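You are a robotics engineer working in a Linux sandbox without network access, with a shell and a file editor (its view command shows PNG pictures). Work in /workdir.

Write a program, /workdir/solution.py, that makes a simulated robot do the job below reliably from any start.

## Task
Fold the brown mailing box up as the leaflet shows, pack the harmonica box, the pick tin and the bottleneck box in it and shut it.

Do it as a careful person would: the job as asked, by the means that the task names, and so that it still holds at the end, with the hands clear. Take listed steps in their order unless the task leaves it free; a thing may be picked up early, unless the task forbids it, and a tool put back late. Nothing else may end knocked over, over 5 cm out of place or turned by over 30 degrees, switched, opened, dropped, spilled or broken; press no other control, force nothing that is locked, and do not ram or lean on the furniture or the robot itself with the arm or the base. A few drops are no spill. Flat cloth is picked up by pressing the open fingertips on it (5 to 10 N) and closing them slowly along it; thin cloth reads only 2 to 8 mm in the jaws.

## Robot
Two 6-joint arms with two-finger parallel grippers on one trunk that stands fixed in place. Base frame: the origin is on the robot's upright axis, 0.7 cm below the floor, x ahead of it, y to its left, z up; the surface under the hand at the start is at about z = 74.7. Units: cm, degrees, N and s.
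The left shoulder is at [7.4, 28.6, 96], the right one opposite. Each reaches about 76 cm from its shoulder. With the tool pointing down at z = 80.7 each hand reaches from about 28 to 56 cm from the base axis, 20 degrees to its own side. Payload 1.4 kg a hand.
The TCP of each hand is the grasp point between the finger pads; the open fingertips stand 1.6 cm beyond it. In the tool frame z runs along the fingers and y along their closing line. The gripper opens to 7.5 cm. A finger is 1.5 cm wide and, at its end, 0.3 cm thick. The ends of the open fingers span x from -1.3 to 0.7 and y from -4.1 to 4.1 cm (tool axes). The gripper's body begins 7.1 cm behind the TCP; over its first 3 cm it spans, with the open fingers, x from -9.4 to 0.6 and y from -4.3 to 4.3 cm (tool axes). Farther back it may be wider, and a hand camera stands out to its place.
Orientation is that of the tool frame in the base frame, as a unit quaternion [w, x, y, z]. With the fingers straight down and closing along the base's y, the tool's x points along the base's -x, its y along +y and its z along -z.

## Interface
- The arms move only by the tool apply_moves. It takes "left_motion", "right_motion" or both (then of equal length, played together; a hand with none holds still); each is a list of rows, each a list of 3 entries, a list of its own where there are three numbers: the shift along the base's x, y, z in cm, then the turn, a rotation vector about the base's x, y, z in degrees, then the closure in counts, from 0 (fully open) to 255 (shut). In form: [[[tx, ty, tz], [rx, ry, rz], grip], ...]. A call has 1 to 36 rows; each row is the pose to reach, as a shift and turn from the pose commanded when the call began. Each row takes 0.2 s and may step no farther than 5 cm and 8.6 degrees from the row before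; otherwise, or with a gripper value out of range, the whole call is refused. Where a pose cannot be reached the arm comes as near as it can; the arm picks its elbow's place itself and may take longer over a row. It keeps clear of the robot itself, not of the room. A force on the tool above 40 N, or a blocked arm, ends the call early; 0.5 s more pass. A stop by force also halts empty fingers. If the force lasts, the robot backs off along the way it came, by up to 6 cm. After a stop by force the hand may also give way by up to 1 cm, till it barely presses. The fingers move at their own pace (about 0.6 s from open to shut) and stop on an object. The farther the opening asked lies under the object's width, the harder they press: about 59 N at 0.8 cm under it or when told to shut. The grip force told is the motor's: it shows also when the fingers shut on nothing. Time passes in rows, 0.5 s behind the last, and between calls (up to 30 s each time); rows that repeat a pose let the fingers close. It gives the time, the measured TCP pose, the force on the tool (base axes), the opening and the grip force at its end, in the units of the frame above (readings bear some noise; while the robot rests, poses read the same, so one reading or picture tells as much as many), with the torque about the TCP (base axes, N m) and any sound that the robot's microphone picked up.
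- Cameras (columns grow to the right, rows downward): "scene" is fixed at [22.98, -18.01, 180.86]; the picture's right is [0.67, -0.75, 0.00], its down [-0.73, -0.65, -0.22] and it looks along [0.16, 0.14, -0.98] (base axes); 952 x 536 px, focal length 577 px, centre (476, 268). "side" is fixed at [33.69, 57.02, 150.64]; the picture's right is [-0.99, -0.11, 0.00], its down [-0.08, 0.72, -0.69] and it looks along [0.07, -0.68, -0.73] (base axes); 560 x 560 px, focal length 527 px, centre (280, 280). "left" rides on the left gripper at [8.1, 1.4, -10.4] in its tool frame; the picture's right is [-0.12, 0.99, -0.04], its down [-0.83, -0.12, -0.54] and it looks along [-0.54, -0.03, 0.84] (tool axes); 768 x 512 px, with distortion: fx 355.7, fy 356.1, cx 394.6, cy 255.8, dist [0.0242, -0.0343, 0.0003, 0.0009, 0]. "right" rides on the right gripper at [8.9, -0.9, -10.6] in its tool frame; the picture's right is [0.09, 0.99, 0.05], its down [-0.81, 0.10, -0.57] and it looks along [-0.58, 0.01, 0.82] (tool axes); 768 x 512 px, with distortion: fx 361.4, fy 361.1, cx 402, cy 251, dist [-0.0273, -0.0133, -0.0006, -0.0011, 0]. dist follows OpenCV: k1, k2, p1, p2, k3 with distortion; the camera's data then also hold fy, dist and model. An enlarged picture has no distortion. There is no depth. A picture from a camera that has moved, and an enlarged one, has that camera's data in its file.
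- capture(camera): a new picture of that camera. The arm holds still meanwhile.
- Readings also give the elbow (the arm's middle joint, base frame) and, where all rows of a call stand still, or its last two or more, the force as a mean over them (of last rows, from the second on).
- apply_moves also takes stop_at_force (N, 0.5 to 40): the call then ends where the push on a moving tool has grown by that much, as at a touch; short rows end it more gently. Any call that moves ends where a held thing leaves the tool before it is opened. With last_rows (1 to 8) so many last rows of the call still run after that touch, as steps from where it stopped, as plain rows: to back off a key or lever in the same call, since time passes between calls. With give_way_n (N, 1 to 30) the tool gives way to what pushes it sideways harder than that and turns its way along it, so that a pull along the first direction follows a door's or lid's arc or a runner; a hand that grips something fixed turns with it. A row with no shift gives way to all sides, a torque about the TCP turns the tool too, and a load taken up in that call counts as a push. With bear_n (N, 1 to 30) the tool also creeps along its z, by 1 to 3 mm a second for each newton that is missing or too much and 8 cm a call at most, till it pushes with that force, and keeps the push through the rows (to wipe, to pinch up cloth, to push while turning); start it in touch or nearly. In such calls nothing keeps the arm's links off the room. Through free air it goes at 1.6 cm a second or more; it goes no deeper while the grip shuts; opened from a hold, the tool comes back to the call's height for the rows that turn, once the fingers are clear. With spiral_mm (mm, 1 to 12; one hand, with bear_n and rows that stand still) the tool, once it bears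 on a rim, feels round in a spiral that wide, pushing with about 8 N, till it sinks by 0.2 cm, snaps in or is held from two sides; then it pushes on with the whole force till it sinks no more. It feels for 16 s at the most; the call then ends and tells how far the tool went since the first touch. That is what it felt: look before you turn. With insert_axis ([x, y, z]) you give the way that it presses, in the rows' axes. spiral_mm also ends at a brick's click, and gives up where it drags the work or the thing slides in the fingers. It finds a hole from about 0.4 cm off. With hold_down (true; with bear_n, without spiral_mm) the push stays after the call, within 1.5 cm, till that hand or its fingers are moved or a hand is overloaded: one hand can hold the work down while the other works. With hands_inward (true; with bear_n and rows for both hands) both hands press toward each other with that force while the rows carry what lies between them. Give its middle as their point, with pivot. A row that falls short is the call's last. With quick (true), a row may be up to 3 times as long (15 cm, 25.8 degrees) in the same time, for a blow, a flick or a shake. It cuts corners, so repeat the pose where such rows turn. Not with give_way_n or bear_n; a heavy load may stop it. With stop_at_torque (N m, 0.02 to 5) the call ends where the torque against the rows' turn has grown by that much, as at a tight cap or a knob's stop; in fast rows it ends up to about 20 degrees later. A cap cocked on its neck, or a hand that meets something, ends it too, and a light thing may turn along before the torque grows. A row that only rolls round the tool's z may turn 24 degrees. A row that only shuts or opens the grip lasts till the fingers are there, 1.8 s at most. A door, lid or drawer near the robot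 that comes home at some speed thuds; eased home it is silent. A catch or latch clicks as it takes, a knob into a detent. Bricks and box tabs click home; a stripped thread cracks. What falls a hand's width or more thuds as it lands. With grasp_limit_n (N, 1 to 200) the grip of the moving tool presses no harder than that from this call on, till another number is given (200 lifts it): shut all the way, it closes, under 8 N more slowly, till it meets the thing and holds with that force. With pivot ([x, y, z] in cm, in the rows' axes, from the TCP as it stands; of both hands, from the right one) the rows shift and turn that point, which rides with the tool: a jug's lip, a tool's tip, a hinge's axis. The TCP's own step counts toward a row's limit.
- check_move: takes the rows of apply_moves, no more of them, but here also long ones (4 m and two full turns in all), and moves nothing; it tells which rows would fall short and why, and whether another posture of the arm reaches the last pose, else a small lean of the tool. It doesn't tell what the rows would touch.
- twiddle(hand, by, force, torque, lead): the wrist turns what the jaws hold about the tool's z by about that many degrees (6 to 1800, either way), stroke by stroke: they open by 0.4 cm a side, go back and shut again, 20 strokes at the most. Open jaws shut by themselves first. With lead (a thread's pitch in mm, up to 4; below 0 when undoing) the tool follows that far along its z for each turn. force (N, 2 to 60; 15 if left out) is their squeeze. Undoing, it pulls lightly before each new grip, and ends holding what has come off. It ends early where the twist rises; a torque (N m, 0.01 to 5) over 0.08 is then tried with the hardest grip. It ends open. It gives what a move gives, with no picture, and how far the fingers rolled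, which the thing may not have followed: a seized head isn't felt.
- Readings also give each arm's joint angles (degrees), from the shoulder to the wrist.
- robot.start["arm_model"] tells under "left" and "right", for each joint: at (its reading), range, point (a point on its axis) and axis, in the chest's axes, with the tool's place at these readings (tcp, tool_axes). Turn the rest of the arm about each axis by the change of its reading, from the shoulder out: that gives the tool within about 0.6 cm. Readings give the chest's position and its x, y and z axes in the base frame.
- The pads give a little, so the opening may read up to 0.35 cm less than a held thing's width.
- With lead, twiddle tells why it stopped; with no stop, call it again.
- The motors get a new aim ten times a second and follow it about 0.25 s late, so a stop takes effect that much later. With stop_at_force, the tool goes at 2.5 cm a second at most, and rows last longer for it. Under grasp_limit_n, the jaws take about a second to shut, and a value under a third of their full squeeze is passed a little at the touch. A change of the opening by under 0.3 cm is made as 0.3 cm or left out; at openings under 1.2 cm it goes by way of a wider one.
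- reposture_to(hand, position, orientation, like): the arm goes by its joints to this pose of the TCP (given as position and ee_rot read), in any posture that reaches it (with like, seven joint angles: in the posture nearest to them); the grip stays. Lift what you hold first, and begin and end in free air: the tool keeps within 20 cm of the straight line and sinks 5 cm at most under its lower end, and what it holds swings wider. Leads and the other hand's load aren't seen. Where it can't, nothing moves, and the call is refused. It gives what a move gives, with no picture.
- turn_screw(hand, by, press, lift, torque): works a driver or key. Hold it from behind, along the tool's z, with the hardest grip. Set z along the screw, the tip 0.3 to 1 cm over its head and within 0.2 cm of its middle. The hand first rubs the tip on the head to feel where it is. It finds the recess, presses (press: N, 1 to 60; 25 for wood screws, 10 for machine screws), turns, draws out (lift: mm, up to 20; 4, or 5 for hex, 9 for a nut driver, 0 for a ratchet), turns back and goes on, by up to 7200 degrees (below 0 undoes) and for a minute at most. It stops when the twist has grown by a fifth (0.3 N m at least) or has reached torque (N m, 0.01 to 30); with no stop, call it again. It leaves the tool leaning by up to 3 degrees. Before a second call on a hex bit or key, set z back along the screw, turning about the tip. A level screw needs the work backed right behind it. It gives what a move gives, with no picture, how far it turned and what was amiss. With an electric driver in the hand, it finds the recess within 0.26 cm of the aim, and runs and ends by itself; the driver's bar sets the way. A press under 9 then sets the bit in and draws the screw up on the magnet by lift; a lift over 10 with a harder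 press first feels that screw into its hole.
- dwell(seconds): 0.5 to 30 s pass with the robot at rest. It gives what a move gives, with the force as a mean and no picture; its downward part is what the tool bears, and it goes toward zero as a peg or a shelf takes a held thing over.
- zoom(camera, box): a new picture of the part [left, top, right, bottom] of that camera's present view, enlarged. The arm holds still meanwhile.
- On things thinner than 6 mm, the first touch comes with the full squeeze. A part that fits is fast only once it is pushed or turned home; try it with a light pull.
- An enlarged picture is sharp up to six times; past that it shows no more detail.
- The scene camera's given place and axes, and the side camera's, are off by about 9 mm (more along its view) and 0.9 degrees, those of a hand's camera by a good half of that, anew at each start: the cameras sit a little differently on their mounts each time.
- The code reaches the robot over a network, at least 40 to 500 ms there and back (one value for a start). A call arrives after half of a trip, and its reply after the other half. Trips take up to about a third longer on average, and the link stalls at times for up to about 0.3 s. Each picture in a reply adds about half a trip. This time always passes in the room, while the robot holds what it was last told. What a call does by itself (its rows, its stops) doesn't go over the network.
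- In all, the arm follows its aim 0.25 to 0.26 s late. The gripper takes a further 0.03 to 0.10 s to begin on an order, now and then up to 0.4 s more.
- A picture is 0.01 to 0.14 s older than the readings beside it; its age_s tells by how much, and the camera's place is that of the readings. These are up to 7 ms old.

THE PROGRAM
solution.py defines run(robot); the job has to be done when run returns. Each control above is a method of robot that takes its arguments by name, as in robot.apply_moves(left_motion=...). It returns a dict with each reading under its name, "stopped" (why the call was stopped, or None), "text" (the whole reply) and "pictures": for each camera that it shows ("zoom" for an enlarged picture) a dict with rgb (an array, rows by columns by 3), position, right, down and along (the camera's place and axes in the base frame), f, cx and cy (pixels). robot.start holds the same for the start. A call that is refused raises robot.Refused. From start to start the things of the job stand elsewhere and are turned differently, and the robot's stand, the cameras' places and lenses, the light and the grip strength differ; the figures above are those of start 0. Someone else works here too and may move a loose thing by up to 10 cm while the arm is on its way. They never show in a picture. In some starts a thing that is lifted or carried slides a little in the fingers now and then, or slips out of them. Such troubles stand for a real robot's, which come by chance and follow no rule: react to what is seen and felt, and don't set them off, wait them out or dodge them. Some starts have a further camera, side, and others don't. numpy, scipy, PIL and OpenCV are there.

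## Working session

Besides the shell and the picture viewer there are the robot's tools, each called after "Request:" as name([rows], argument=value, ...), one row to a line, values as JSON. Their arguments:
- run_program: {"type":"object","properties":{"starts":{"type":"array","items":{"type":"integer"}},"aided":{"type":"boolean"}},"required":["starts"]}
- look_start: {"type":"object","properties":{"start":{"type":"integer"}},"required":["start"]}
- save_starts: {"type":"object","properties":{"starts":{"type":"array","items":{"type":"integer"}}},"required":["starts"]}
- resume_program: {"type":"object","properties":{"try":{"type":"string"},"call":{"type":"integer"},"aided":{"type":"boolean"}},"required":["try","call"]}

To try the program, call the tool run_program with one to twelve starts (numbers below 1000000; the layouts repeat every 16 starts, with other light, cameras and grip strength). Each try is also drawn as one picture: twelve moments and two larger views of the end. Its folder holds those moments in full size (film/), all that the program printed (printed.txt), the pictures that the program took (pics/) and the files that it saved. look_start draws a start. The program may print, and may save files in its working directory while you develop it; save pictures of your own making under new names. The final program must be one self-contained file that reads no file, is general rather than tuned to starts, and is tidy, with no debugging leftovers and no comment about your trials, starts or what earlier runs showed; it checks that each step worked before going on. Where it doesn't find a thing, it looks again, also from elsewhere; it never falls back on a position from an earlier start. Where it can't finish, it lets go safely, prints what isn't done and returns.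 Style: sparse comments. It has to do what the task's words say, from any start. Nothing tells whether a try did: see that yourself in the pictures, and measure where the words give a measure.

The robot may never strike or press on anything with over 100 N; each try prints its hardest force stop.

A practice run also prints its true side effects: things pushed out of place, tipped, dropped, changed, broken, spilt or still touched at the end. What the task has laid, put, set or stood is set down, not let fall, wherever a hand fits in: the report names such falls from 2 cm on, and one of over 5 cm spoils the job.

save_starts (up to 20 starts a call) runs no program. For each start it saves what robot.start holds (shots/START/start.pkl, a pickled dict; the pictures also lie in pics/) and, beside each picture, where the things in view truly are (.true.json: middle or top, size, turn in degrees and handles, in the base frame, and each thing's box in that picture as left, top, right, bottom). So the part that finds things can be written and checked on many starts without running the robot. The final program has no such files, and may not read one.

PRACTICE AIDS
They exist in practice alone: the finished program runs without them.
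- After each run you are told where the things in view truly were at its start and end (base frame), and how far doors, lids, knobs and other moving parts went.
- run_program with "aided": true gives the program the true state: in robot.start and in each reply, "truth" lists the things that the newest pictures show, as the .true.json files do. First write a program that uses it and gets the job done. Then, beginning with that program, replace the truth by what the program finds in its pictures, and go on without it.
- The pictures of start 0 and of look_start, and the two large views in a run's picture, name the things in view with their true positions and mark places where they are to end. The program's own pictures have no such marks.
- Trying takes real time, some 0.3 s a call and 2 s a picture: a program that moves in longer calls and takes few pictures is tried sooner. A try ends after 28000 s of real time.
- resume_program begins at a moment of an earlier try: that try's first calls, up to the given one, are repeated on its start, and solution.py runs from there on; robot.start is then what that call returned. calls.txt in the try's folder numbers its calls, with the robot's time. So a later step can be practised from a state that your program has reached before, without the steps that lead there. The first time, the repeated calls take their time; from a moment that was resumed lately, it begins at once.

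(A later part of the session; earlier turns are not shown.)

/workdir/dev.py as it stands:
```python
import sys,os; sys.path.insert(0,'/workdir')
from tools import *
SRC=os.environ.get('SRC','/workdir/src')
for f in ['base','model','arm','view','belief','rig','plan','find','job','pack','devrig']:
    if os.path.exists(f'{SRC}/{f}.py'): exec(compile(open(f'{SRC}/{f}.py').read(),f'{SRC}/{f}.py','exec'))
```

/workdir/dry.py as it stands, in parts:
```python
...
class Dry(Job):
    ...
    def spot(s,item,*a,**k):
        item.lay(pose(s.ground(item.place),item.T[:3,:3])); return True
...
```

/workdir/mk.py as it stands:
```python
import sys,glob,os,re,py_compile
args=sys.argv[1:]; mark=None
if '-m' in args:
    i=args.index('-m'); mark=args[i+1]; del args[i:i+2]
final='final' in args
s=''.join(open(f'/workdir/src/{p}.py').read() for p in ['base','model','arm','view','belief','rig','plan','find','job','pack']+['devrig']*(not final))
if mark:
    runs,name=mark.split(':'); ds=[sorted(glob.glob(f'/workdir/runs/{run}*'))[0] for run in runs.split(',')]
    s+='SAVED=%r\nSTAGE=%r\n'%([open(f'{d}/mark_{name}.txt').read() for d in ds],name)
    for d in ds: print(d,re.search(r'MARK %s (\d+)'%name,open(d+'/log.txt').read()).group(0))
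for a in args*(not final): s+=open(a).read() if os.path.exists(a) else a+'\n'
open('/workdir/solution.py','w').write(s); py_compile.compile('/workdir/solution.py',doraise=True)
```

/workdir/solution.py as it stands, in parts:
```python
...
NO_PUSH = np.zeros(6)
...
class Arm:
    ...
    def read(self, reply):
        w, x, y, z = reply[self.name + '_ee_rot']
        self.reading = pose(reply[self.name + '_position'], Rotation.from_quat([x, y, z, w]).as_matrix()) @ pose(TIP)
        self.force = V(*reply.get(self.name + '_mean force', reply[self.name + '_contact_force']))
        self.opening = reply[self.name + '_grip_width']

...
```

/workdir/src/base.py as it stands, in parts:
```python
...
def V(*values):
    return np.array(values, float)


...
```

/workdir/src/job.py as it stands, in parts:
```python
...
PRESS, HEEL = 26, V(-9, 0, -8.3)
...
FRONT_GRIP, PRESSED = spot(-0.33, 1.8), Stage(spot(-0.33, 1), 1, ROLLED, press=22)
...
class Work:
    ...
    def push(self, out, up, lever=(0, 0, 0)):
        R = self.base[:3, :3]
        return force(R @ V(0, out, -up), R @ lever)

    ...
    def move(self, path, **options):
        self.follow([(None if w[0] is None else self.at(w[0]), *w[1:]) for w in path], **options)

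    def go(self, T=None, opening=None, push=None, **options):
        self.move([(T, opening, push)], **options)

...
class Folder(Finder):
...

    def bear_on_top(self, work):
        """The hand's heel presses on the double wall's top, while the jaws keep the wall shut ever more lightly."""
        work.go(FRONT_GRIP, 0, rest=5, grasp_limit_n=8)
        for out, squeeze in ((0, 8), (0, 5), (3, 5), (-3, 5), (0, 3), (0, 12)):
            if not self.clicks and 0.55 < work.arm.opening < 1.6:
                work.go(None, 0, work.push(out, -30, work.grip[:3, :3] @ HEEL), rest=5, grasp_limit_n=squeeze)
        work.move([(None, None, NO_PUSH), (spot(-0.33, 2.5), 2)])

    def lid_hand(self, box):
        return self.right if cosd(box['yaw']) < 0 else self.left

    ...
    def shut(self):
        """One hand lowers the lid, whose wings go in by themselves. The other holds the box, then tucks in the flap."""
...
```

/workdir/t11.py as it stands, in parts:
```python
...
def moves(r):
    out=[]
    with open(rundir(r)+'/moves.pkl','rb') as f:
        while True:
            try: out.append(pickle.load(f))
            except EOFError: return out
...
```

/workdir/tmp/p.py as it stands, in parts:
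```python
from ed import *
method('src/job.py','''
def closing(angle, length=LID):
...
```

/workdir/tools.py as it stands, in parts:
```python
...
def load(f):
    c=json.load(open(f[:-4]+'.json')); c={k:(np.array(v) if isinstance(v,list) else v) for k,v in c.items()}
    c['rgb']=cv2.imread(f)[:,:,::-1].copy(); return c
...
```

```bash
cd /workdir && cp old/final_116.py solution.py; d=$(ls -d runs/*start12809 | sort -t/ -k2 -n | tail -1); echo $d; cut -c1-170 $d/log.txt | head -12; grep "press_" $d/long.txt | cut -c1-150 | head -60
```

```text
runs/121_start12809
cameras scene side
[213] fold_front: FE-=83 FE+=82 F=51 T=35 I=73
[224] carry 40,8,-176: box 40.5 8.5 -175 
   !! [313] press_front heard: click, click
[319] press_front: S-=89 S+=89 FE-=90 FE+=90 F=90 T=79 I=100
MARK fold_front 320 t=884
   !! [322] fold_ears left hand  row 3 (row 3: joint 4 at its end (1 is at the shoulder); short by 0.9 cm and 0.0 degrees)
[225] press_front:  | L[3.4 -12.9 7.0] F[-6 -1 -0] w3.6
[227] press_front:  | L[3.5 -12.9 7.0] F[-1 0 1] w3.6 | R[-0.0 8.9 3.8] F[-4 -1 -0] w0.0
[228] press_front:  | L[3.5 -12.9 7.0] F[-0 0 1] w3.6
[229] press_front: S+=92 FE-=89 FE+=122 F=82 T=36 I=75 | L[4.7 -8.0 5.2] F[1 -4 5] w3.5
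[230] press_front: FE+=116 T=31 I=82 | L[4.6 -8.5 5.3] F[-6 2 3] w2.8
[231] press_front: S-=89 S+=89 FE+=89 F=86 T=45 I=100 | L[4.2 -8.1 2.5] F[2 0 2] w3.8
[232] press_front: S+=87 F=89 T=47 I=104 | L[4.2 -7.8 2.1] F[-1 -2 2] w2.8
[233] press_front: T=50 | L[3.9 -7.8 1.5] F[4 -2 8] w3.1
[234] press_front: F=90 T=58 I=122 | L[3.9 -8.8 1.4] F[-3 2 2] w0.8
[235] press_front:  | L[3.8 -8.8 1.5] F[1 0 27] w0.8
[236] press_front: T=60 I=120 | L[3.8 -8.8 1.4] F[1 0 27] w0.9
[237] press_front:  | L[3.8 -8.8 1.4] F[2 0 27] w0.9
[238] press_front:  | L[3.8 -8.8 1.4] F[1 0 27] w0.9
[239] press_front:  | L[3.8 -8.8 1.4] F[1 0 27] w0.9
[240] press_front:  | L[3.9 -8.7 1.4] F[-4 1 3] w0.9
[241] press_front: T=51 I=112 | L[4.2 -8.3 2.0] F[0 0 -1] w2.0
[242] press_front: T=57 I=121 | L[4.3 -8.6 1.9] F[-0 -0 1] w0.9
[243] press_front: T=68 I=112 | L[4.7 -8.7 1.5] F[-1 -0 27] w0.9
[244] press_front:  | L[4.6 -8.7 1.6] F[-3 1 27] w0.9
[245] press_front:  | L[4.5 -8.9 1.7] F[-7 4 27] w0.9
[246] press_front:  | L[4.6 -8.6 1.6] F[-3 -3 28] w0.9
[247] press_front:  | L[4.7 -8.7 1.6] F[-3 0 27] w0.9
[248] press_front:  | L[4.7 -8.7 1.6] F[-2 1 27] w0.9
[249] press_front: T=60 I=108 | L[4.5 -8.5 1.9] F[-1 1 -1] w2.0
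[250] press_front: T=62 I=118 | L[4.5 -8.7 1.8] F[-3 1 3] w0.8
[251] press_front:  | L[4.4 -8.8 1.9] F[4 -1 28] w0.8
[252] press_front:  | L[4.4 -8.7 1.9] F[0 0 27] w0.9
[253] press_front:  | L[4.4 -8.7 1.9] F[0 0 27] w0.9
[254] press_front:  | L[4.4 -8.8 1.8] F[0 -0 27] w0.9
[255] press_front:  | L[4.4 -8.8 1.8] F[1 -1 27] w0.9
[256] press_front:  | L[4.4 -8.8 1.7] F[-4 2 0] w0.9
[257] press_front: T=57 I=108 | L[4.5 -8.4 2.0] F[-1 0 -0] w2.0
[258] press_front: T=60 I=119 | L[4.6 -8.7 2.0] F[-1 -0 1] w0.8
[259] press_front:  | L[4.9 -8.7 1.9] F[-7 2 28] w0.8
[260] press_front:  | L[4.9 -8.7 1.9] F[-6 1 28] w0.8
[261] press_front:  | L[4.8 -8.9 1.9] F[-8 4 27] w0.8
[262] press_front:  | L[4.9 -8.6 1.8] F[-5 -2 28] w0.8
[263] press_front:  | L[4.9 -8.7 1.9] F[-6 2 28] w0.8
[264] press_front:  | L[4.9 -8.7 1.9] F[-6 2 28] w0.8
[265] press_front: T=58 I=106 | L[4.7 -8.4 2.1] F[-2 1 -0] w2.0
[266] press_front: T=54 I=99 | L[4.7 -7.8 1.9] F[-7 1 2] w2.8
[267] press_front: I=98 | L[4.6 -7.9 1.8] F[5 -1 7] w3.1
[268] press_front: T=61 I=118 | L[4.6 -8.8 1.7] F[-2 1 3] w0.8
[269] press_front:  | L[4.5 -8.8 1.8] F[1 -0 27] w0.8
[270] press_front:  | L[4.5 -8.8 1.8] F[1 -0 28] w0.9
[271] press_front:  | L[4.5 -8.8 1.8] F[2 -1 27] w0.9
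[272] press_front:  | L[4.5 -8.8 1.7] F[1 -1 27] w0.9
[273] press_front:  | L[4.5 -8.8 1.7] F[1 -1 27] w0.9
[274] press_front:  | L[4.5 -8.8 1.7] F[-3 1 0] w0.9
[275] press_front: T=56 I=106 | L[4.6 -8.4 2.1] F[-3 1 -1] w2.0
[276] press_front: F=90 T=60 I=120 | L[4.6 -8.8 2.0] F[-1 -0 1] w0.9
[277] press_front:  | L[5.0 -8.8 1.9] F[-6 1 28] w0.9
[278] press_front:  | L[5.0 -8.8 1.9] F[-5 2 27] w0.9
[279] press_front:  | L[4.9 -9.0 1.8] F[-4 3 28] w0.9
[280] press_front:  | L[5.0 -8.7 1.9] F[-4 -3 28] w0.9
[281] press_front:  | L[5.0 -8.8 1.8] F[-4 0 28] w0.9
[282] press_front:  | L[5.0 -8.8 1.8] F[-4 1 28] w0.9
[283] press_front: T=58 I=105 | L[4.8 -8.4 2.2] F[-1 1 -0] w2.0
[284] press_front: T=54 I=100 | L[4.8 -7.9 1.9] F[3 -2 4] w2.8
[285] press_front: T=57 I=97 | L[4.6 -8.0 1.8] F[2 -1 8] w3.1
```

```bash
cd /workdir && grep "press_" runs/121_start12809/long.txt | cut -c1-150 | awk -F'[][]' '($2>=286)'; cat > tmp/hl.py <<'E'
from dev import *
import pickle
for run,ns in (('121',(239,240,242,243,244,245,248,258,259,276,277,294,295,310,311,312,313)),('120',(243,244,499,500,512,513))):
    f=open(f'/workdir/runs/{run}_start12809/moves.pkl','rb'); M=[]
    while True:
        try: M.append(pickle.load(f))
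        except EOFError: break
    for m in M:
        if m['n'] in ns:
            R=m['read']; S=m['sent']
            print(run,m['n'],'tilt read %.1f sent %.1f'%(np.degrees(np.arcsin(R[2,0])),np.degrees(np.arcsin(S[2,0]))),'tip z %.2f heel z %.2f'%(R[2,3],(R@V(-9,0,-8.3,1))[2]),'M',m['M'],'w',m['w'])
E
./py tmp/hl.py
```

```text
[286] press_front: T=69 I=111 | L[4.5 -8.8 1.7] F[-2 0 3] w0.8
[287] press_front:  | L[4.5 -8.8 1.8] F[1 0 28] w0.8
[288] press_front:  | L[4.5 -8.8 1.8] F[1 -0 27] w0.9
[289] press_front:  | L[4.5 -8.8 1.8] F[1 -0 26] w0.9
[290] press_front:  | L[4.5 -8.8 1.8] F[1 0 26] w0.9
[291] press_front:  | L[4.5 -8.8 1.8] F[1 0 26] w0.9
[292] press_front:  | L[4.5 -8.7 1.7] F[-0 0 -2] w0.9
[293] press_front: T=59 I=108 | L[4.6 -8.6 1.9] F[-3 1 -1] w2.0
[294] press_front: T=61 I=119 | L[4.7 -8.7 1.9] F[1 -1 0] w0.8
[295] press_front:  | L[5.0 -8.8 1.7] F[-1 0 28] w0.8
[296] press_front:  | L[5.0 -8.8 1.7] F[-1 0 27] w0.8
[297] press_front:  | L[4.9 -9.0 1.7] F[-3 3 27] w0.8
[298] press_front:  | L[5.0 -8.7 1.7] F[-2 -2 28] w0.8
[299] press_front:  | L[5.0 -8.8 1.8] F[-2 1 27] w0.8
[300] press_front:  | L[5.0 -8.8 1.8] F[-1 1 27] w0.8
[301] press_front: T=56 I=106 | L[4.7 -8.4 2.3] F[-2 3 -1] w2.1
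[302] press_front: T=54 I=99 | L[4.7 -7.9 2.0] F[1 -0 1] w2.8
[303] press_front: T=56 I=97 | L[4.6 -7.9 1.8] F[2 -1 9] w3.1
[304] press_front: T=62 I=118 | L[4.5 -8.8 1.7] F[-1 1 3] w0.8
[305] press_front:  | L[4.5 -8.9 1.7] F[2 -0 28] w0.8
[306] press_front:  | L[4.5 -8.9 1.7] F[3 -1 27] w0.9
[307] press_front:  | L[4.5 -8.9 1.7] F[2 -1 27] w0.9
[308] press_front:  | L[4.5 -8.9 1.7] F[3 -1 27] w0.9
[309] press_front:  | L[4.4 -8.9 1.7] F[3 -1 27] w0.9
[310] press_front:  | L[4.5 -8.8 1.7] F[-5 1 -2] w0.9
[311] press_front: T=59 I=108 | L[4.6 -8.6 1.9] F[-3 2 -3] w2.0
[312] press_front: T=61 I=119 | L[4.6 -8.8 1.9] F[0 -0 0] w0.9
[313] press_front: T=80 I=100 | L[4.8 -8.8 1.7] F[-3 1 27] w0.9
[314] press_front:  | L[5.2 -8.9 2.3] F[-0 1 -1] w2.0
[315] press_front:  | L[5.2 -8.9 2.5] F[-2 1 -1] w2.5
[316] press_front:  | L[3.6 -8.6 6.1] F[4 -1 -1] w2.5
121 239 tilt read 21.3 sent 9.2 tip z 76.21 heel z 80.67 M [0.08, -0.24, -0.03] w 0.88
121 240 tilt read 22.3 sent 25.1 tip z 76.69 heel z 80.97 M [0.06, -0.79, -0.04] w 0.88
121 242 tilt read 23.4 sent 25.1 tip z 77.21 heel z 81.25 M [-0.07, -0.01, 0.04] w 0.93
121 243 tilt read 25.1 sent 32.3 tip z 76.44 heel z 80.13 M [0.23, -2.71, -0.13] w 0.92
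121 244 tilt read 24.9 sent 32.3 tip z 76.46 heel z 80.21 M [0.33, -2.09, -0.29] w 0.87
121 245 tilt read 24.9 sent 33.1 tip z 76.57 heel z 80.32 M [0.39, -1.91, -0.4] w 0.87
121 248 tilt read 25.0 sent 32.3 tip z 76.45 heel z 80.17 M [0.33, -2.38, -0.15] w 0.87
121 258 tilt read 24.0 sent 25.1 tip z 77.26 heel z 81.17 M [-0.04, -0.08, 0.03] w 0.84
121 259 tilt read 25.6 sent 32.3 tip z 76.75 heel z 80.35 M [0.36, -1.3, -0.27] w 0.85
121 276 tilt read 24.3 sent 25.1 tip z 77.31 heel z 81.18 M [0.01, 0.05, 0.02] w 0.86
121 277 tilt read 25.8 sent 32.3 tip z 76.77 heel z 80.32 M [0.4, -1.68, -0.22] w 0.87
121 294 tilt read 24.2 sent 25.1 tip z 77.19 heel z 81.08 M [-0.06, -0.01, 0.04] w 0.84
121 295 tilt read 25.4 sent 32.3 tip z 76.60 heel z 80.22 M [0.34, -2.79, -0.12] w 0.85
121 310 tilt read 23.7 sent 25.1 tip z 77.00 heel z 80.99 M [0.0, -0.19, -0.04] w 0.88
121 311 tilt read 24.0 sent 25.1 tip z 77.23 heel z 81.14 M [0.04, -0.06, -0.05] w 1.99
121 312 tilt read 24.1 sent 25.1 tip z 77.21 heel z 81.10 M [0.05, 0.02, -0.01] w 0.89
121 313 tilt read 25.2 sent 32.3 tip z 76.58 heel z 80.25 M [0.3, -2.56, -0.25] w 0.93
120 243 tilt read 23.4 sent 25.2 tip z 77.13 heel z 81.17 M [-0.08, -0.03, 0.06] w 1.02
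120 244 tilt read 24.4 sent 31.4 tip z 76.72 heel z 80.56 M [0.36, -2.87, -0.14] w 0.85
120 499 tilt read 23.7 sent 25.1 tip z 77.17 heel z 81.16 M [0.21, -0.47, 0.03] w 0.84
120 500 tilt read 24.7 sent 31.7 tip z 76.73 heel z 80.50 M [0.24, -1.85, -0.2] w 0.91
120 512 tilt read 23.9 sent 25.1 tip z 77.26 heel z 81.20 M [-0.01, -0.02, 0.04] w 0.92
120 513 tilt read 24.7 sent 31.7 tip z 76.64 heel z 80.42 M [0.24, -2.58, -0.18] w 0.93
```

```bash
cd /workdir && python3 - <<'E'
p='src/job.py'; s=open(p).read()
old=s[s.index("    def bear_on_top(self, work):"):s.index("    def lid_hand(self, box):")]
s=s.replace(old,'''    def bear_on_top(self, work):
        """The hand's heel presses on the double wall's top, while the jaws keep the wall lightly shut."""
        work.go(FRONT_GRIP, 0, rest=5, grasp_limit_n=8)
        if 0.55 < work.arm.opening < 1.6:
            work.go(None, None, work.push(0, -30, work.grip[:3, :3] @ HEEL), rest=5)
        work.move([(None, None, NO_PUSH), (spot(-0.33, 2.5), 2)])

''')
open(p,'w').write(s)
E
TOP=1 timeout 200 ./py dry.py 4 | cut -c1-300; timeout 200 ./py dry.py 12 | cut -c1-400
python3 mk.py final && python3 lint.py; wc -l solution.py; cp solution.py old/final_122.py; rm -rf old/src_122; cp -r src old/src_122; diff old/final_116.py solution.py; grep -n "open(\|print(\|truth\|^import\|^from" solution.py
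```

```text
== 4: cameras scene side; at 43,6,-5; AGAIN; press_front->39,-3,-5; TOP 1.00 ('right', 'x-5'); TROUBLE roll_front Trouble('end'); t=313 cpu=9
== 12: cameras scene side; at 48,6,9; break_crease S+->40,-3,-1; fold_ear BE-->40,-6,-1; break_crease W-->40,-6,-11H; overbend W-->42,-6,-1H; fold_wings->40,-6,-1H; harm r t50 0.24; pick r t46 0.28; bott r t51 0.30; t=640 cpu=26
unused data 1065
longest [134, 134, 136, 136, 137, 137, 138, 138] 0
["        print('Not done: %s (%s).' % (', '.join(name for name, _ in todo), trouble))"]
['# Blank frame: origin under the middle of the floor, x across, y toward the lid, z up.', "# A hand's place is always that of the middle between its fingertips.", '# A cut is darker than the face beside it, unless it looks up; then either of its borders may show.', "# The hand's view tells in which direction the thing lies, but hardly how far off."]
2297 solution.py
1434c1434
< PRESS = 26
---
> PRESS, HEEL = 26, V(-9, 0, -8.3)
1787c1787
<         """Takes hold again of a front wall that is rolled but has not clicked, and stands it up."""
---
>         """Takes hold again of a front wall that is rolled but has not clicked, now with the hand's heel low over its top."""
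1791c1791,1792
<         work = self.begin(Stroke(self.box.crease('front'), rise + [PRESSED], MIDDLE_GRIPS, FRONT_PANELS, 4, ['floor']))
---
>         ways = np.array([turned(EZ, flip) @ shifted(5) @ turned(EY, 24) for flip in (0, 180)]), np.zeros(2)
>         work = self.begin(Stroke(self.box.crease('front'), rise + [PRESSED._replace(T=WALL_GRIP)], ways, FRONT_PANELS, 4, ['floor']))
1794c1795
<         self.lock_front(work)
---
>         self.lock_front(work, True)
1796c1797
<     def lock_front(self, work):
---
>     def lock_front(self, work, with_heel=False):
1798c1799
<             if not self.seat_tabs(work) or self.clicks:
---
>             if self.clicks or not self.seat_tabs(work):
1799a1801,1802
>             if with_heel and not self.clicks and work.height < 3:
>                 self.bear_on_top(work)
1832a1836,1842
> 
>     def bear_on_top(self, work):
>         """The hand's heel presses on the double wall's top, while the jaws keep the wall lightly shut."""
>         work.go(FRONT_GRIP, 0, rest=5, grasp_limit_n=8)
>         if 0.55 < work.arm.opening < 1.6:
>             work.go(None, None, work.push(0, -30, work.grip[:3, :3] @ HEEL), rest=5)
>         work.move([(None, None, NO_PUSH), (spot(-0.33, 2.5), 2)])
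2:import collections
3:import contextlib
4:import copy
5:import itertools
6:import re
8:import cv2
9:import numpy as np
10:from numpy.linalg import inv, norm
11:from scipy.fft import fft2, ifft2
12:from scipy.sparse.csgraph import dijkstra
13:from scipy.spatial import KDTree
14:from scipy.spatial.distance import cdist
15:from scipy.spatial.transform import Rotation
2296:        print('Not done: %s (%s).' % (', '.join(name for name, _ in todo), trouble))
```

Request:
run_program(starts=[12812,12813,12814,12815,12816,12817,12818,12819,12820,12821,12822,12825], aided=false)

```text
start 12812: the program ran to its end; ended at 1077 s after 545 calls; force stops 1, the hardest at 40 N; side effects: none; picture: runs/122_start12812/film.png
truly, at the start (base frame, cm): brown mailing box middle [48.3, 5.5, 73.2], turned 9.0 degrees; harmonica box middle [74.6, -37.8, 75.2], turned 9.0 degrees; brown mailing box inside top [48.3, 5.7, 73.3], turned 9.0 degrees; pick tin middle [71.1, -30.6, 75.1], turned 124.0 degrees; bottleneck box middle [70.8, -21.1, 75.6], turned 47.0 degrees; brown mailing box left front ear middle [39.1, -7.9, 73.2], turned to -0.0 degrees (shut 90.0, open 0.0); brown mailing box left side middle [37.2, 3.7, 73.2], turned to 0.0 degrees (shut 90.0, open 0.0); brown mailing box left back ear middle [35.3, 15.2, 73.2], turned to 0.0 degrees (shut 90.0, open 0.0); brown mailing box inner wall middle [51.1, -11.7, 73.2], turned to -0.0 degrees (shut 90.0, open 0.0); brown mailing box wall top middle [50.6, -8.9, 73.2], turned to -0.0 degrees (shut 90.0, open 0.0); brown mailing box front wall middle [50.2, -6.1, 73.2], turned to -0.0 degrees (shut 90.0, open 0.0); brown mailing box left lid wing middle [34.5, 26.8, 73.2], turned to 0.0 degrees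 (shut 90.0, open 0.0); brown mailing box back wall middle [46.4, 17.1, 73.2], turned to -0.0 degrees (shut 90.0, open 0.0); brown mailing box lid middle [44.6, 28.1, 73.2], turned to 0.0 degrees (shut 90.0, open 0.0); teal band t-shirt middle [38.6, -56.1, 76.2], its own corners (two of the hem, then the upper outer ends) [[30.7, -55.9, 73.2], [38.0, -55.7, 73.2], [42.7, -66.4, 73.1], [33.8, -48.0, 73.1]], the middle of its top edge [46.8, -59.1, 73.5], 20% lying open; brown mailing box right front ear middle [61.2, -4.3, 73.2], turned to -0.0 degrees (shut 90.0, open 0.0)
truly, at the end (base frame, cm): brown mailing box middle [40.9, -5.7, 73.2], turned -1.0 degrees; harmonica box middle [40.6, -10.2, 74.5], turned 0.0 degrees; brown mailing box inside top [40.9, -5.5, 73.3], turned -1.0 degrees; pick tin middle [36.5, -3.3, 74.4], turned 124.0 degrees; bottleneck box middle [44.3, -3.2, 74.9], turned 89.0 degrees; teal band t-shirt middle [38.6, -56.1, 76.2], its own corners (two of the hem, then the upper outer ends) [[30.7, -55.9, 73.2], [38.0, -55.7, 73.2], [42.7, -66.4, 73.1], [33.8, -48.0, 73.1]], the middle of its top edge [46.8, -59.1, 73.5], 20% lying open
truly, parts that move: brown mailing box left front ear turns from 90 (shut) to 0 (open) degrees: -0 at the start, -10.5 to 130.7 on the way, 89.6 at the end; brown mailing box left side turns from 90 (shut) to 0 (open) degrees: 0 at the start, 0 to 139.7 on the way, 89.6 at the end; brown mailing box left back ear turns from 90 (shut) to 0 (open) degrees: 0 at the start, -10.5 to 151.3 on the way, 89.9 at the end; brown mailing box inner wall turns from 90 (shut) to 0 (open) degrees: -0 at the start, -0 to 109.3 on the way, 99.2 at the end; brown mailing box wall top turns from 90 (shut) to 0 (open) degrees: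 -0 at the start, -0 to 97.2 on the way, 79.8 at the end; brown mailing box front wall turns from 90 (shut) to 0 (open) degrees: -0 at the start, -0 to 93.5 on the way, 89.5 at the end; brown mailing box left lid wing turns from 90 (shut) to 0 (open) degrees: 0 at the start, 0 to 150.1 on the way, 89.3 at the end; brown mailing box back wall turns from 90 (shut) to 0 (open) degrees: -0 at the start, -2.4 to 90.5 on the way, 87.7 at the end

start 12813: the program ran to its end; ended at 1130 s after 607 calls; force stops 0; side effects: none; picture: runs/122_start12813/film.png
truly, at the start (base frame, cm): brown mailing box middle [41.3, 11.0, 74.8], turned 160.0 degrees; harmonica box middle [72.6, -12.1, 76.9], turned 165.0 degrees; brown mailing box inside top [41.2, 10.8, 75.0], turned 160.0 degrees; pick tin middle [74.0, -19.9, 76.6], turned -129.0 degrees; bottleneck box middle [74.0, -28.2, 77.1], turned -24.0 degrees; brown mailing box left lid wing middle [42.8, -14.4, 74.8], turned to 0.0 degrees (shut 90.0, open 0.0); brown mailing box lid flap middle [29.6, -20.6, 74.8], turned to 0.0 degrees (shut 90.0, open 0.0); brown mailing box lid middle [33.3, -10.5, 74.8], turned to -0.0 degrees (shut 90.0, open 0.0); brown mailing box right back ear middle [26.7, 4.0, 74.8], turned to 0.0 degrees (shut 90.0, open 0.0); brown mailing box right side middle [30.8, 14.9, 74.8], turned to -0.0 degrees (shut 90.0, open 0.0); brown mailing box right lid wing middle [23.6, -7.3, 74.8], turned to 0.0 degrees (shut 90.0, open 0.0); brown mailing box left back ear middle [47.7, -3.9, 74.8], turned to 0.0 degrees (shut 90.0, open 0.0); brown mailing box back wall middle [37.2, 0.0, 74.8], turned to -0.0 degrees (shut 90.0, open 0.0); brown mailing box right front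 ear middle [34.9, 25.9, 74.8], turned to -0.0 degrees (shut 90.0, open 0.0); brown mailing box front wall middle [45.4, 22.0, 74.8], turned to -0.0 degrees (shut 90.0, open 0.0); brown mailing box left side middle [51.8, 7.1, 74.8], turned to -0.0 degrees (shut 90.0, open 0.0)
truly, at the end (base frame, cm): brown mailing box middle [42.9, 5.3, 74.8], turned 170.0 degrees; harmonica box middle [43.9, 9.3, 76.3], turned 170.0 degrees; brown mailing box inside top [42.9, 5.2, 75.0], turned 170.0 degrees; pick tin middle [38.0, 3.4, 76.0], turned -164.0 degrees; bottleneck box middle [45.5, 2.0, 76.5], turned -10.0 degrees; teal band t-shirt middle [44.1, -51.4, 77.9], its own corners (two of the hem, then the upper outer ends) [[36.2, -52.2, 74.8], [43.4, -51.0, 74.8], [49.5, -61.0, 74.8], [38.2, -44.0, 74.8]], the middle of its top edge [52.6, -53.2, 75.2], 20% lying open
truly, parts that move: brown mailing box left lid wing turns from 90 (shut) to 0 (open) degrees: 0 at the start, 0 to 154.3 on the way, 91.5 at the end; brown mailing box lid flap turns from 90 (shut) to 0 (open) degrees: 0 at the start, 0 to 106.5 on the way, 85.3 at the end; brown mailing box lid turns from 90 (shut) to 0 (open) degrees: -0 at the start, -1.2 to 94.5 on the way, 94.5 at the end; brown mailing box right back ear turns from 90 (shut) to 0 (open) degrees: 0 at the start, -10.9 to 151.1 on the way, 89.8 at the end; brown mailing box right side turns from 90 (shut) to 0 (open) degrees: -0 at the start, -0 to 139.9 on the way, 89.6 at the end; brown mailing box right lid wing turns from 90 (shut) to 0 (open) degrees: 0 at the start, 0 to 158.9 on the way, 93.8 at the end; brown mailing box left back ear turns from 90 (shut) to 0 (open) degrees: 0 at the start, -12.3 to 151.2 on the way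, 89.8 at the end; brown mailing box back wall turns from 90 (shut) to 0 (open) degrees: -0 at the start, -2.5 to 90.5 on the way, 87.7 at the end

start 12814: the program ran to its end; ended at 1144 s after 554 calls; force stops 1, the hardest at 40 N; side effects: none; picture: runs/122_start12814/film.png
truly, at the start (base frame, cm): brown mailing box middle [41.0, 12.0, 74.0], turned 137.0 degrees; harmonica box middle [60.7, -1.0, 76.1], turned 42.0 degrees; brown mailing box inside top [40.9, 11.9, 74.2], turned 137.0 degrees; pick tin middle [64.0, -6.7, 75.9], turned -154.0 degrees; bottleneck box middle [70.3, -10.8, 76.3], turned -91.0 degrees; brown mailing box right side middle [32.9, 19.7, 74.0], turned to 0.0 degrees (shut 90.0, open 0.0); brown mailing box right back ear middle [24.9, 11.2, 74.0], turned to 0.0 degrees (shut 90.0, open 0.0); teal band t-shirt middle [43.1, -50.0, 77.0], its own corners (two of the hem, then the upper outer ends) [[35.3, -51.2, 74.0], [42.4, -49.7, 74.0], [49.0, -59.3, 74.0], [37.0, -42.9, 74.0]], the middle of its top edge [51.7, -51.5, 74.4], 20% lying open; brown mailing box back wall middle [33.0, 3.5, 74.0], turned to -0.0 degrees (shut 90.0, open 0.0); brown mailing box right front ear middle [41.0, 28.3, 74.0], turned to -0.0 degrees (shut 90.0, open 0.0); brown mailing box right lid wing middle [17.6, 2.1, 74.0], turned to 0.0 degrees (shut 90.0, open 0.0); brown mailing box front wall middle [49.1, 20.5, 74.0], turned to -0.0 degrees (shut 90.0, open 0.0); brown mailing box lid middle [25.3, -4.6, 74.0], turned to -0.0 degrees (shut 90.0, open 0.0); brown mailing box left side middle [49.2, 4.3, 74.0], turned to -0.0 degrees (shut 90.0, open 0.0); brown mailing box wall top middle [51.1, 22.6, 74.0],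 turned to -0.0 degrees (shut 90.0, open 0.0); brown mailing box left back ear middle [41.1, -4.2, 74.0], turned to 0.0 degrees (shut 90.0, open 0.0)
truly, at the end (base frame, cm): brown mailing box middle [40.4, 3.6, 74.0], turned 176.0 degrees; harmonica box middle [39.9, -0.9, 75.5], turned -4.0 degrees; brown mailing box inside top [40.4, 3.4, 74.2], turned 176.0 degrees; pick tin middle [36.2, 6.0, 75.2], turned 171.0 degrees; bottleneck box middle [44.2, 5.7, 75.6], turned 175.0 degrees; teal band t-shirt middle [43.1, -50.0, 77.0], its own corners (two of the hem, then the upper outer ends) [[35.3, -51.2, 74.0], [42.4, -49.7, 74.0], [49.0, -59.3, 74.0], [37.0, -42.9, 74.0]], the middle of its top edge [51.7, -51.5, 74.4], 20% lying open
truly, parts that move: brown mailing box right side turns from 90 (shut) to 0 (open) degrees: 0 at the start, 0 to 137.3 on the way, 89.6 at the end; brown mailing box right back ear turns from 90 (shut) to 0 (open) degrees: 0 at the start, -5.6 to 150.8 on the way, 89.9 at the end; brown mailing box back wall turns from 90 (shut) to 0 (open) degrees: -0 at the start, -2.4 to 90.5 on the way, 87.7 at the end; brown mailing box right front ear turns from 90 (shut) to 0 (open) degrees: -0 at the start, -5.7 to 131.3 on the way, 89.6 at the end; brown mailing box right lid wing turns from 90 (shut) to 0 (open) degrees: 0 at the start, 0 to 151.7 on the way, 90.2 at the end; brown mailing box front wall turns from 90 (shut) to 0 (open) degrees: -0 at the start, -0 to 93.8 on the way, 89.5 at the end; brown mailing box lid turns from 90 (shut) to 0 (open) degrees: -0 at the start, -1 to 94.5 on the way, 94.5 at the end; brown mailing box left side turns from 90 (shut) to 0 (open) degrees: -0 at the start, -0 to 140 on the way, 89.6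 at the end

start 12815: the program ran to its end; ended at 1403 s after 589 calls; force stops 0; side effects: none; picture: runs/122_start12815/film.png
truly, at the start (base frame, cm): brown mailing box middle [28.7, 8.4, 74.3], turned 176.0 degrees; harmonica box middle [53.8, -2.1, 76.3], turned -169.0 degrees; brown mailing box inside top [28.7, 8.2, 74.4], turned 176.0 degrees; pick tin middle [56.7, -7.8, 76.2], turned -61.0 degrees; bottleneck box middle [57.7, -16.8, 76.6], turned 84.0 degrees; brown mailing box front wall middle [29.5, 20.1, 74.3], turned to -0.0 degrees (shut 90.0, open 0.0); brown mailing box lid middle [27.1, -14.5, 74.3], turned to 0.0 degrees (shut 90.0, open 0.0); brown mailing box wall top middle [29.7, 23.0, 74.3], turned to -0.0 degrees (shut 90.0, open 0.0); brown mailing box left lid wing middle [37.2, -15.5, 74.3], turned to 0.0 degrees (shut 90.0, open 0.0); brown mailing box left side middle [39.9, 7.6, 74.3], turned to 0.0 degrees (shut 90.0, open 0.0); brown mailing box left front ear middle [40.7, 19.3, 74.3], turned to -0.0 degrees (shut 90.0, open 0.0); brown mailing box inner wall middle [29.9, 25.8, 74.3], turned to 0.0 degrees (shut 90.0, open 0.0); brown mailing box back wall middle [27.9, -3.3, 74.3], turned to -0.0 degrees (shut 90.0, open 0.0); brown mailing box lid flap middle [26.3, -25.2, 74.3], turned to 0.0 degrees (shut 90.0, open 0.0); brown mailing box right side middle [17.5, 9.2, 74.3], turned to 0.0 degrees (shut 90.0, open 0.0); brown mailing box right front ear middle [18.4, 20.9, 74.3], turned to -0.0 degrees (shut 90.0, open 0.0)
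truly, at the end (base frame, cm): brown mailing box middle [36.6, 4.9, 74.3], turned -170.0 degrees; harmonica box middle [32.4, 3.9, 75.7], turned 101.0 degrees; brown mailing box inside top [36.6, 4.7, 74.4], turned -170.0 degrees; pick tin middle [39.3, 1.1, 75.6], turned -79.0 degrees; bottleneck box middle [38.4, 8.4, 76.0], turned 102.0 degrees; teal band t-shirt middle [28.4, -49.9, 77.3], its own corners (two of the hem, then the upper outer ends) [[20.5, -50.4, 74.3], [27.7, -49.5, 74.3], [33.4, -59.7, 74.2], [22.9, -42.2, 74.2]], the middle of its top edge [36.8, -52.1, 74.6], 20% lying open; folded teal t-shirt middle [54.2, -58.8, 77.1]
truly, parts that move: brown mailing box front wall turns from 90 (shut) to 0 (open) degrees: -0 at the start, -0 to 93.6 on the way, 89.5 at the end; brown mailing box lid turns from 90 (shut) to 0 (open) degrees: 0 at the start, -1.2 to 94.5 on the way, 94.5 at the end; brown mailing box wall top turns from 90 (shut) to 0 (open) degrees: -0 at the start, -0 to 97.5 on the way, 79.8 at the end; brown mailing box left lid wing turns from 90 (shut) to 0 (open) degrees: 0 at the start, 0 to 159.8 on the way, 94.9 at the end; brown mailing box left side turns from 90 (shut) to 0 (open) degrees: 0 at the start, 0 to 143.5 on the way, 89.6 at the end; brown mailing box left front ear turns from 90 (shut) to 0 (open) degrees: -0 at the start, -20.4 to 131.8 on the way, 89.6 at the end; brown mailing box inner wall turns from 90 (shut) to 0 (open) degrees: 0 at the start, 0 to 109.1 on the way, 99.3 at the end; brown mailing box back wall turns from 90 (shut) to 0 (open) degrees: -0 at the start, -2.5 to 90.5 on the way, 87.7 at the end

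start 12816: the program ran to its end; ended at 1099 s after 542 calls; force stops 0; side effects: none; picture: runs/122_start12816/film.png
truly, at the start (base frame, cm): brown mailing box middle [34.9, 9.4, 74.8], turned 156.0 degrees; harmonica box middle [46.2, -37.3, 76.8], turned 163.0 degrees; brown mailing box inside top [34.8, 9.3, 75.0], turned 156.0 degrees; pick tin middle [47.4, -28.8, 76.6], turned -151.0 degrees; bottleneck box middle [53.7, -25.1, 77.2], turned 112.0 degrees; teal band t-shirt middle [22.8, -57.7, 77.9], its own corners (two of the hem, then the upper outer ends) [[14.9, -57.2, 74.8], [22.2, -57.3, 74.8], [26.5, -68.1, 74.8], [18.3, -49.4, 74.8]], the middle of its top edge [30.8, -61.0, 75.2], 20% lying open; brown mailing box right back ear middle [19.8, 3.4, 74.8], turned to 0.0 degrees (shut 90.0, open 0.0); brown mailing box back wall middle [30.0, -1.2, 74.8], turned to -0.0 degrees (shut 90.0, open 0.0); brown mailing box right side middle [24.7, 14.1, 74.8], turned to 0.0 degrees (shut 90.0, open 0.0); brown mailing box right lid wing middle [16.0, -7.5, 74.8], turned to 0.0 degrees (shut 90.0, open 0.0); brown mailing box lid middle [25.4, -11.4, 74.8], turned to 0.0 degrees (shut 90.0, open 0.0); brown mailing box left back ear middle [40.2, -5.8, 74.8], turned to 0.0 degrees (shut 90.0, open 0.0); brown mailing box left side middle [45.1, 4.8, 74.8], turned to 0.0 degrees (shut 90.0, open 0.0); brown mailing box right front ear middle [29.5, 24.8, 74.8], turned to -0.0 degrees (shut 90.0, open 0.0); brown mailing box front wall middle [39.7, 20.1, 74.8], turned to -0.0 degrees (shut 90.0, open 0.0); brown mailing box wall top middle [40.9, 22.8, 74.8], turned to -0.0 degrees (shut 90.0, open 0.0)
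truly, at the end (base frame, cm): brown mailing box middle [39.3, 8.5, 74.8], turned -177.0 degrees; harmonica box middle [39.1, 4.1, 76.2], turned -176.0 degrees; brown mailing box inside top [39.3, 8.3, 75.0], turned -177.0 degrees; pick tin middle [34.9, 10.5, 76.0], turned -118.0 degrees; bottleneck box middle [42.3, 11.1, 76.6], turned 95.0 degrees; teal band t-shirt middle [22.8, -57.7, 77.9], its own corners (two of the hem, then the upper outer ends) [[14.9, -57.2, 74.8], [22.2, -57.3, 74.8], [26.5, -68.1, 74.8], [18.3, -49.4, 74.8]], the middle of its top edge [30.8, -61.0, 75.2], 20% lying open; folded teal t-shirt middle [52.1, -64.8, 77.6]; folded teal t-shirt middle [51.8, -64.0, 75.7]
truly, parts that move: brown mailing box right back ear turns from 90 (shut) to 0 (open) degrees: 0 at the start, -5.5 to 149.9 on the way, 89.9 at the end; brown mailing box back wall turns from 90 (shut) to 0 (open) degrees: -0 at the start, -2.4 to 90.5 on the way, 87.7 at the end; brown mailing box right side turns from 90 (shut) to 0 (open) degrees: 0 at the start, 0 to 137.3 on the way, 89.6 at the end; brown mailing box right lid wing turns from 90 (shut) to 0 (open) degrees: 0 at the start, 0 to 154.8 on the way, 91.7 at the end; brown mailing box lid turns from 90 (shut) to 0 (open) degrees: 0 at the start, -1.1 to 94.5 on the way, 94.5 at the end; brown mailing box left back ear turns from 90 (shut) to 0 (open) degrees: 0 at the start, -14 to 151.9 on the way, 89.9 at the end; brown mailing box left side turns from 90 (shut) to 0 (open) degrees: 0 at the start, 0 to 141.4 on the way, 89.6 at the end; brown mailing box right front ear turns from 90 (shut) to 0 (open) degrees: -0 at the start, -5.6 to 131.5 on the way, 89.6 at the end

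start 12817: the program ran to its end; ended at 1271 s after 624 calls; force stops 0; side effects: none; picture: runs/122_start12817/film.png
truly, at the start (base frame, cm): brown mailing box middle [27.0, 15.4, 73.3], turned 173.0 degrees; harmonica box middle [60.0, 7.0, 75.3], turned 164.0 degrees; brown mailing box inside top [27.0, 15.2, 73.5], turned 173.0 degrees; pick tin middle [57.8, -3.5, 75.2], turned -91.0 degrees; bottleneck box middle [52.2, -9.3, 75.6], turned 9.0 degrees; teal band t-shirt middle [32.1, -49.1, 76.3], its own corners (two of the hem, then the upper outer ends) [[24.3, -50.4, 73.3], [31.4, -48.8, 73.3], [38.2, -58.3, 73.3], [25.8, -42.1, 73.3]], the middle of its top edge [40.7, -50.3, 73.7], 20% lying open; brown mailing box front wall middle [28.5, 27.0, 73.3], turned to -0.0 degrees (shut 90.0, open 0.0); brown mailing box wall top middle [28.9, 29.9, 73.3], turned to -0.0 degrees (shut 90.0, open 0.0); brown mailing box left front ear middle [39.6, 25.6, 73.3], turned to -0.0 degrees (shut 90.0, open 0.0); brown mailing box inner wall middle [29.3, 32.7, 73.3], turned to 0.0 degrees (shut 90.0, open 0.0); brown mailing box left side middle [38.2, 13.9, 73.3], turned to 0.0 degrees (shut 90.0, open 0.0); brown mailing box right front ear middle [17.4, 28.4, 73.3], turned to -0.0 degrees (shut 90.0, open 0.0); brown mailing box right side middle [15.9, 16.8, 73.3], turned to 0.0 degrees (shut 90.0, open 0.0); brown mailing box back wall middle [25.6, 3.7, 73.3], turned to -0.0 degrees (shut 90.0, open 0.0); brown mailing box left back ear middle [36.7, 2.4, 73.3], turned to 0.0 degrees (shut 90.0, open 0.0); folded teal t-shirt middle [59.8, -53.5, 76.1]
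truly, at the end (base frame, cm): brown mailing box middle [35.3, -8.9, 73.3], turned -9.0 degrees; harmonica box middle [35.5, -4.5, 74.7], turned 172.0 degrees; brown mailing box inside top [35.3, -8.7, 73.5], turned -9.0 degrees; pick tin middle [30.6, -10.7, 74.6], turned -8.0 degrees; teal band t-shirt middle [32.1, -49.1, 76.3], its own corners (two of the hem, then the upper outer ends) [[24.3, -50.4, 73.3], [31.4, -48.8, 73.3], [38.2, -58.3, 73.3], [25.8, -42.1, 73.3]], the middle of its top edge [40.7, -50.3, 73.7], 20% lying open
truly, parts that move: brown mailing box front wall turns from 90 (shut) to 0 (open) degrees: -0 at the start, -0 to 93.3 on the way, 89.5 at the end; brown mailing box wall top turns from 90 (shut) to 0 (open) degrees: -0 at the start, -0 to 97.6 on the way, 79.9 at the end; brown mailing box left front ear turns from 90 (shut) to 0 (open) degrees: -0 at the start, -18.6 to 131.5 on the way, 89.6 at the end; brown mailing box inner wall turns from 90 (shut) to 0 (open) degrees: 0 at the start, 0 to 109 on the way, 99.2 at the end; brown mailing box left side turns from 90 (shut) to 0 (open) degrees: 0 at the start, 0 to 142.8 on the way, 89.6 at the end; brown mailing box right front ear turns from 90 (shut) to 0 (open) degrees: -0 at the start, -12 to 130.6 on the way, 89.6 at the end; brown mailing box right side turns from 90 (shut) to 0 (open) degrees: 0 at the start, 0 to 140.3 on the way, 89.6 at the end; brown mailing box back wall turns from 90 (shut) to 0 (open) degrees: -0 at the start, -2.5 to 90.5 on the way, 87.7 at the end

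start 12818: the program ran to its end; ended at 1113 s after 602 calls; force stops 1, the hardest at 40 N; side effects: none; picture: runs/122_start12818/film.png
truly, at the start (base frame, cm): brown mailing box middle [32.9, 20.6, 74.8], turned -165.0 degrees; harmonica box middle [59.7, 8.8, 76.8], turned 21.0 degrees; brown mailing box inside top [33.0, 20.4, 74.9], turned -165.0 degrees; pick tin middle [63.7, 0.7, 76.5], turned 126.0 degrees; bottleneck box middle [61.3, -7.8, 77.0], turned -57.0 degrees; teal band t-shirt middle [38.9, -41.6, 77.8], its own corners (two of the hem, then the upper outer ends) [[31.1, -43.0, 74.8], [38.1, -41.3, 74.8], [44.9, -50.8, 74.7], [32.5, -34.6, 74.7]], the middle of its top edge [47.4, -42.8, 75.1], 20% lying open; brown mailing box front wall middle [30.0, 31.9, 74.8], turned to -0.0 degrees (shut 90.0, open 0.0); brown mailing box wall top middle [29.2, 34.7, 74.8], turned to -0.0 degrees (shut 90.0, open 0.0); brown mailing box right side middle [22.1, 17.8, 74.8], turned to 0.0 degrees (shut 90.0, open 0.0); brown mailing box right front ear middle [19.1, 29.1, 74.8], turned to -0.0 degrees (shut 90.0, open 0.0); brown mailing box left side middle [43.8, 23.4, 74.8], turned to 0.0 degrees (shut 90.0, open 0.0); brown mailing box inner wall middle [28.5, 37.5, 74.8], turned to 0.0 degrees (shut 90.0, open 0.0); brown mailing box left front ear middle [40.8, 34.8, 74.8], turned to -0.0 degrees (shut 90.0, open 0.0); brown mailing box back wall middle [35.9, 9.3, 74.8], turned to -0.0 degrees (shut 90.0, open 0.0); brown mailing box right back ear middle [25.1, 6.5, 74.8], turned to 0.0 degrees (shut 90.0, open 0.0); brown mailing box left back ear middle [46.7, 12.1, 74.8], turned to 0.0 degrees (shut 90.0, open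 0.0)
truly, at the end (base frame, cm): brown mailing box middle [40.7, 7.1, 74.8], turned 177.0 degrees; harmonica box middle [40.0, 3.1, 76.3], turned -2.0 degrees; brown mailing box inside top [40.7, 6.9, 74.9], turned 177.0 degrees; pick tin middle [36.6, 9.4, 76.0], turned 93.0 degrees; bottleneck box middle [43.7, 9.7, 76.5], turned -93.0 degrees; teal band t-shirt middle [38.7, -41.7, 77.9], its own corners (two of the hem, then the upper outer ends) [[31.0, -43.1, 74.8], [38.0, -41.4, 74.8], [44.9, -50.8, 74.7], [32.2, -34.9, 74.7]], the middle of its top edge [47.4, -42.8, 75.1], 20% lying open
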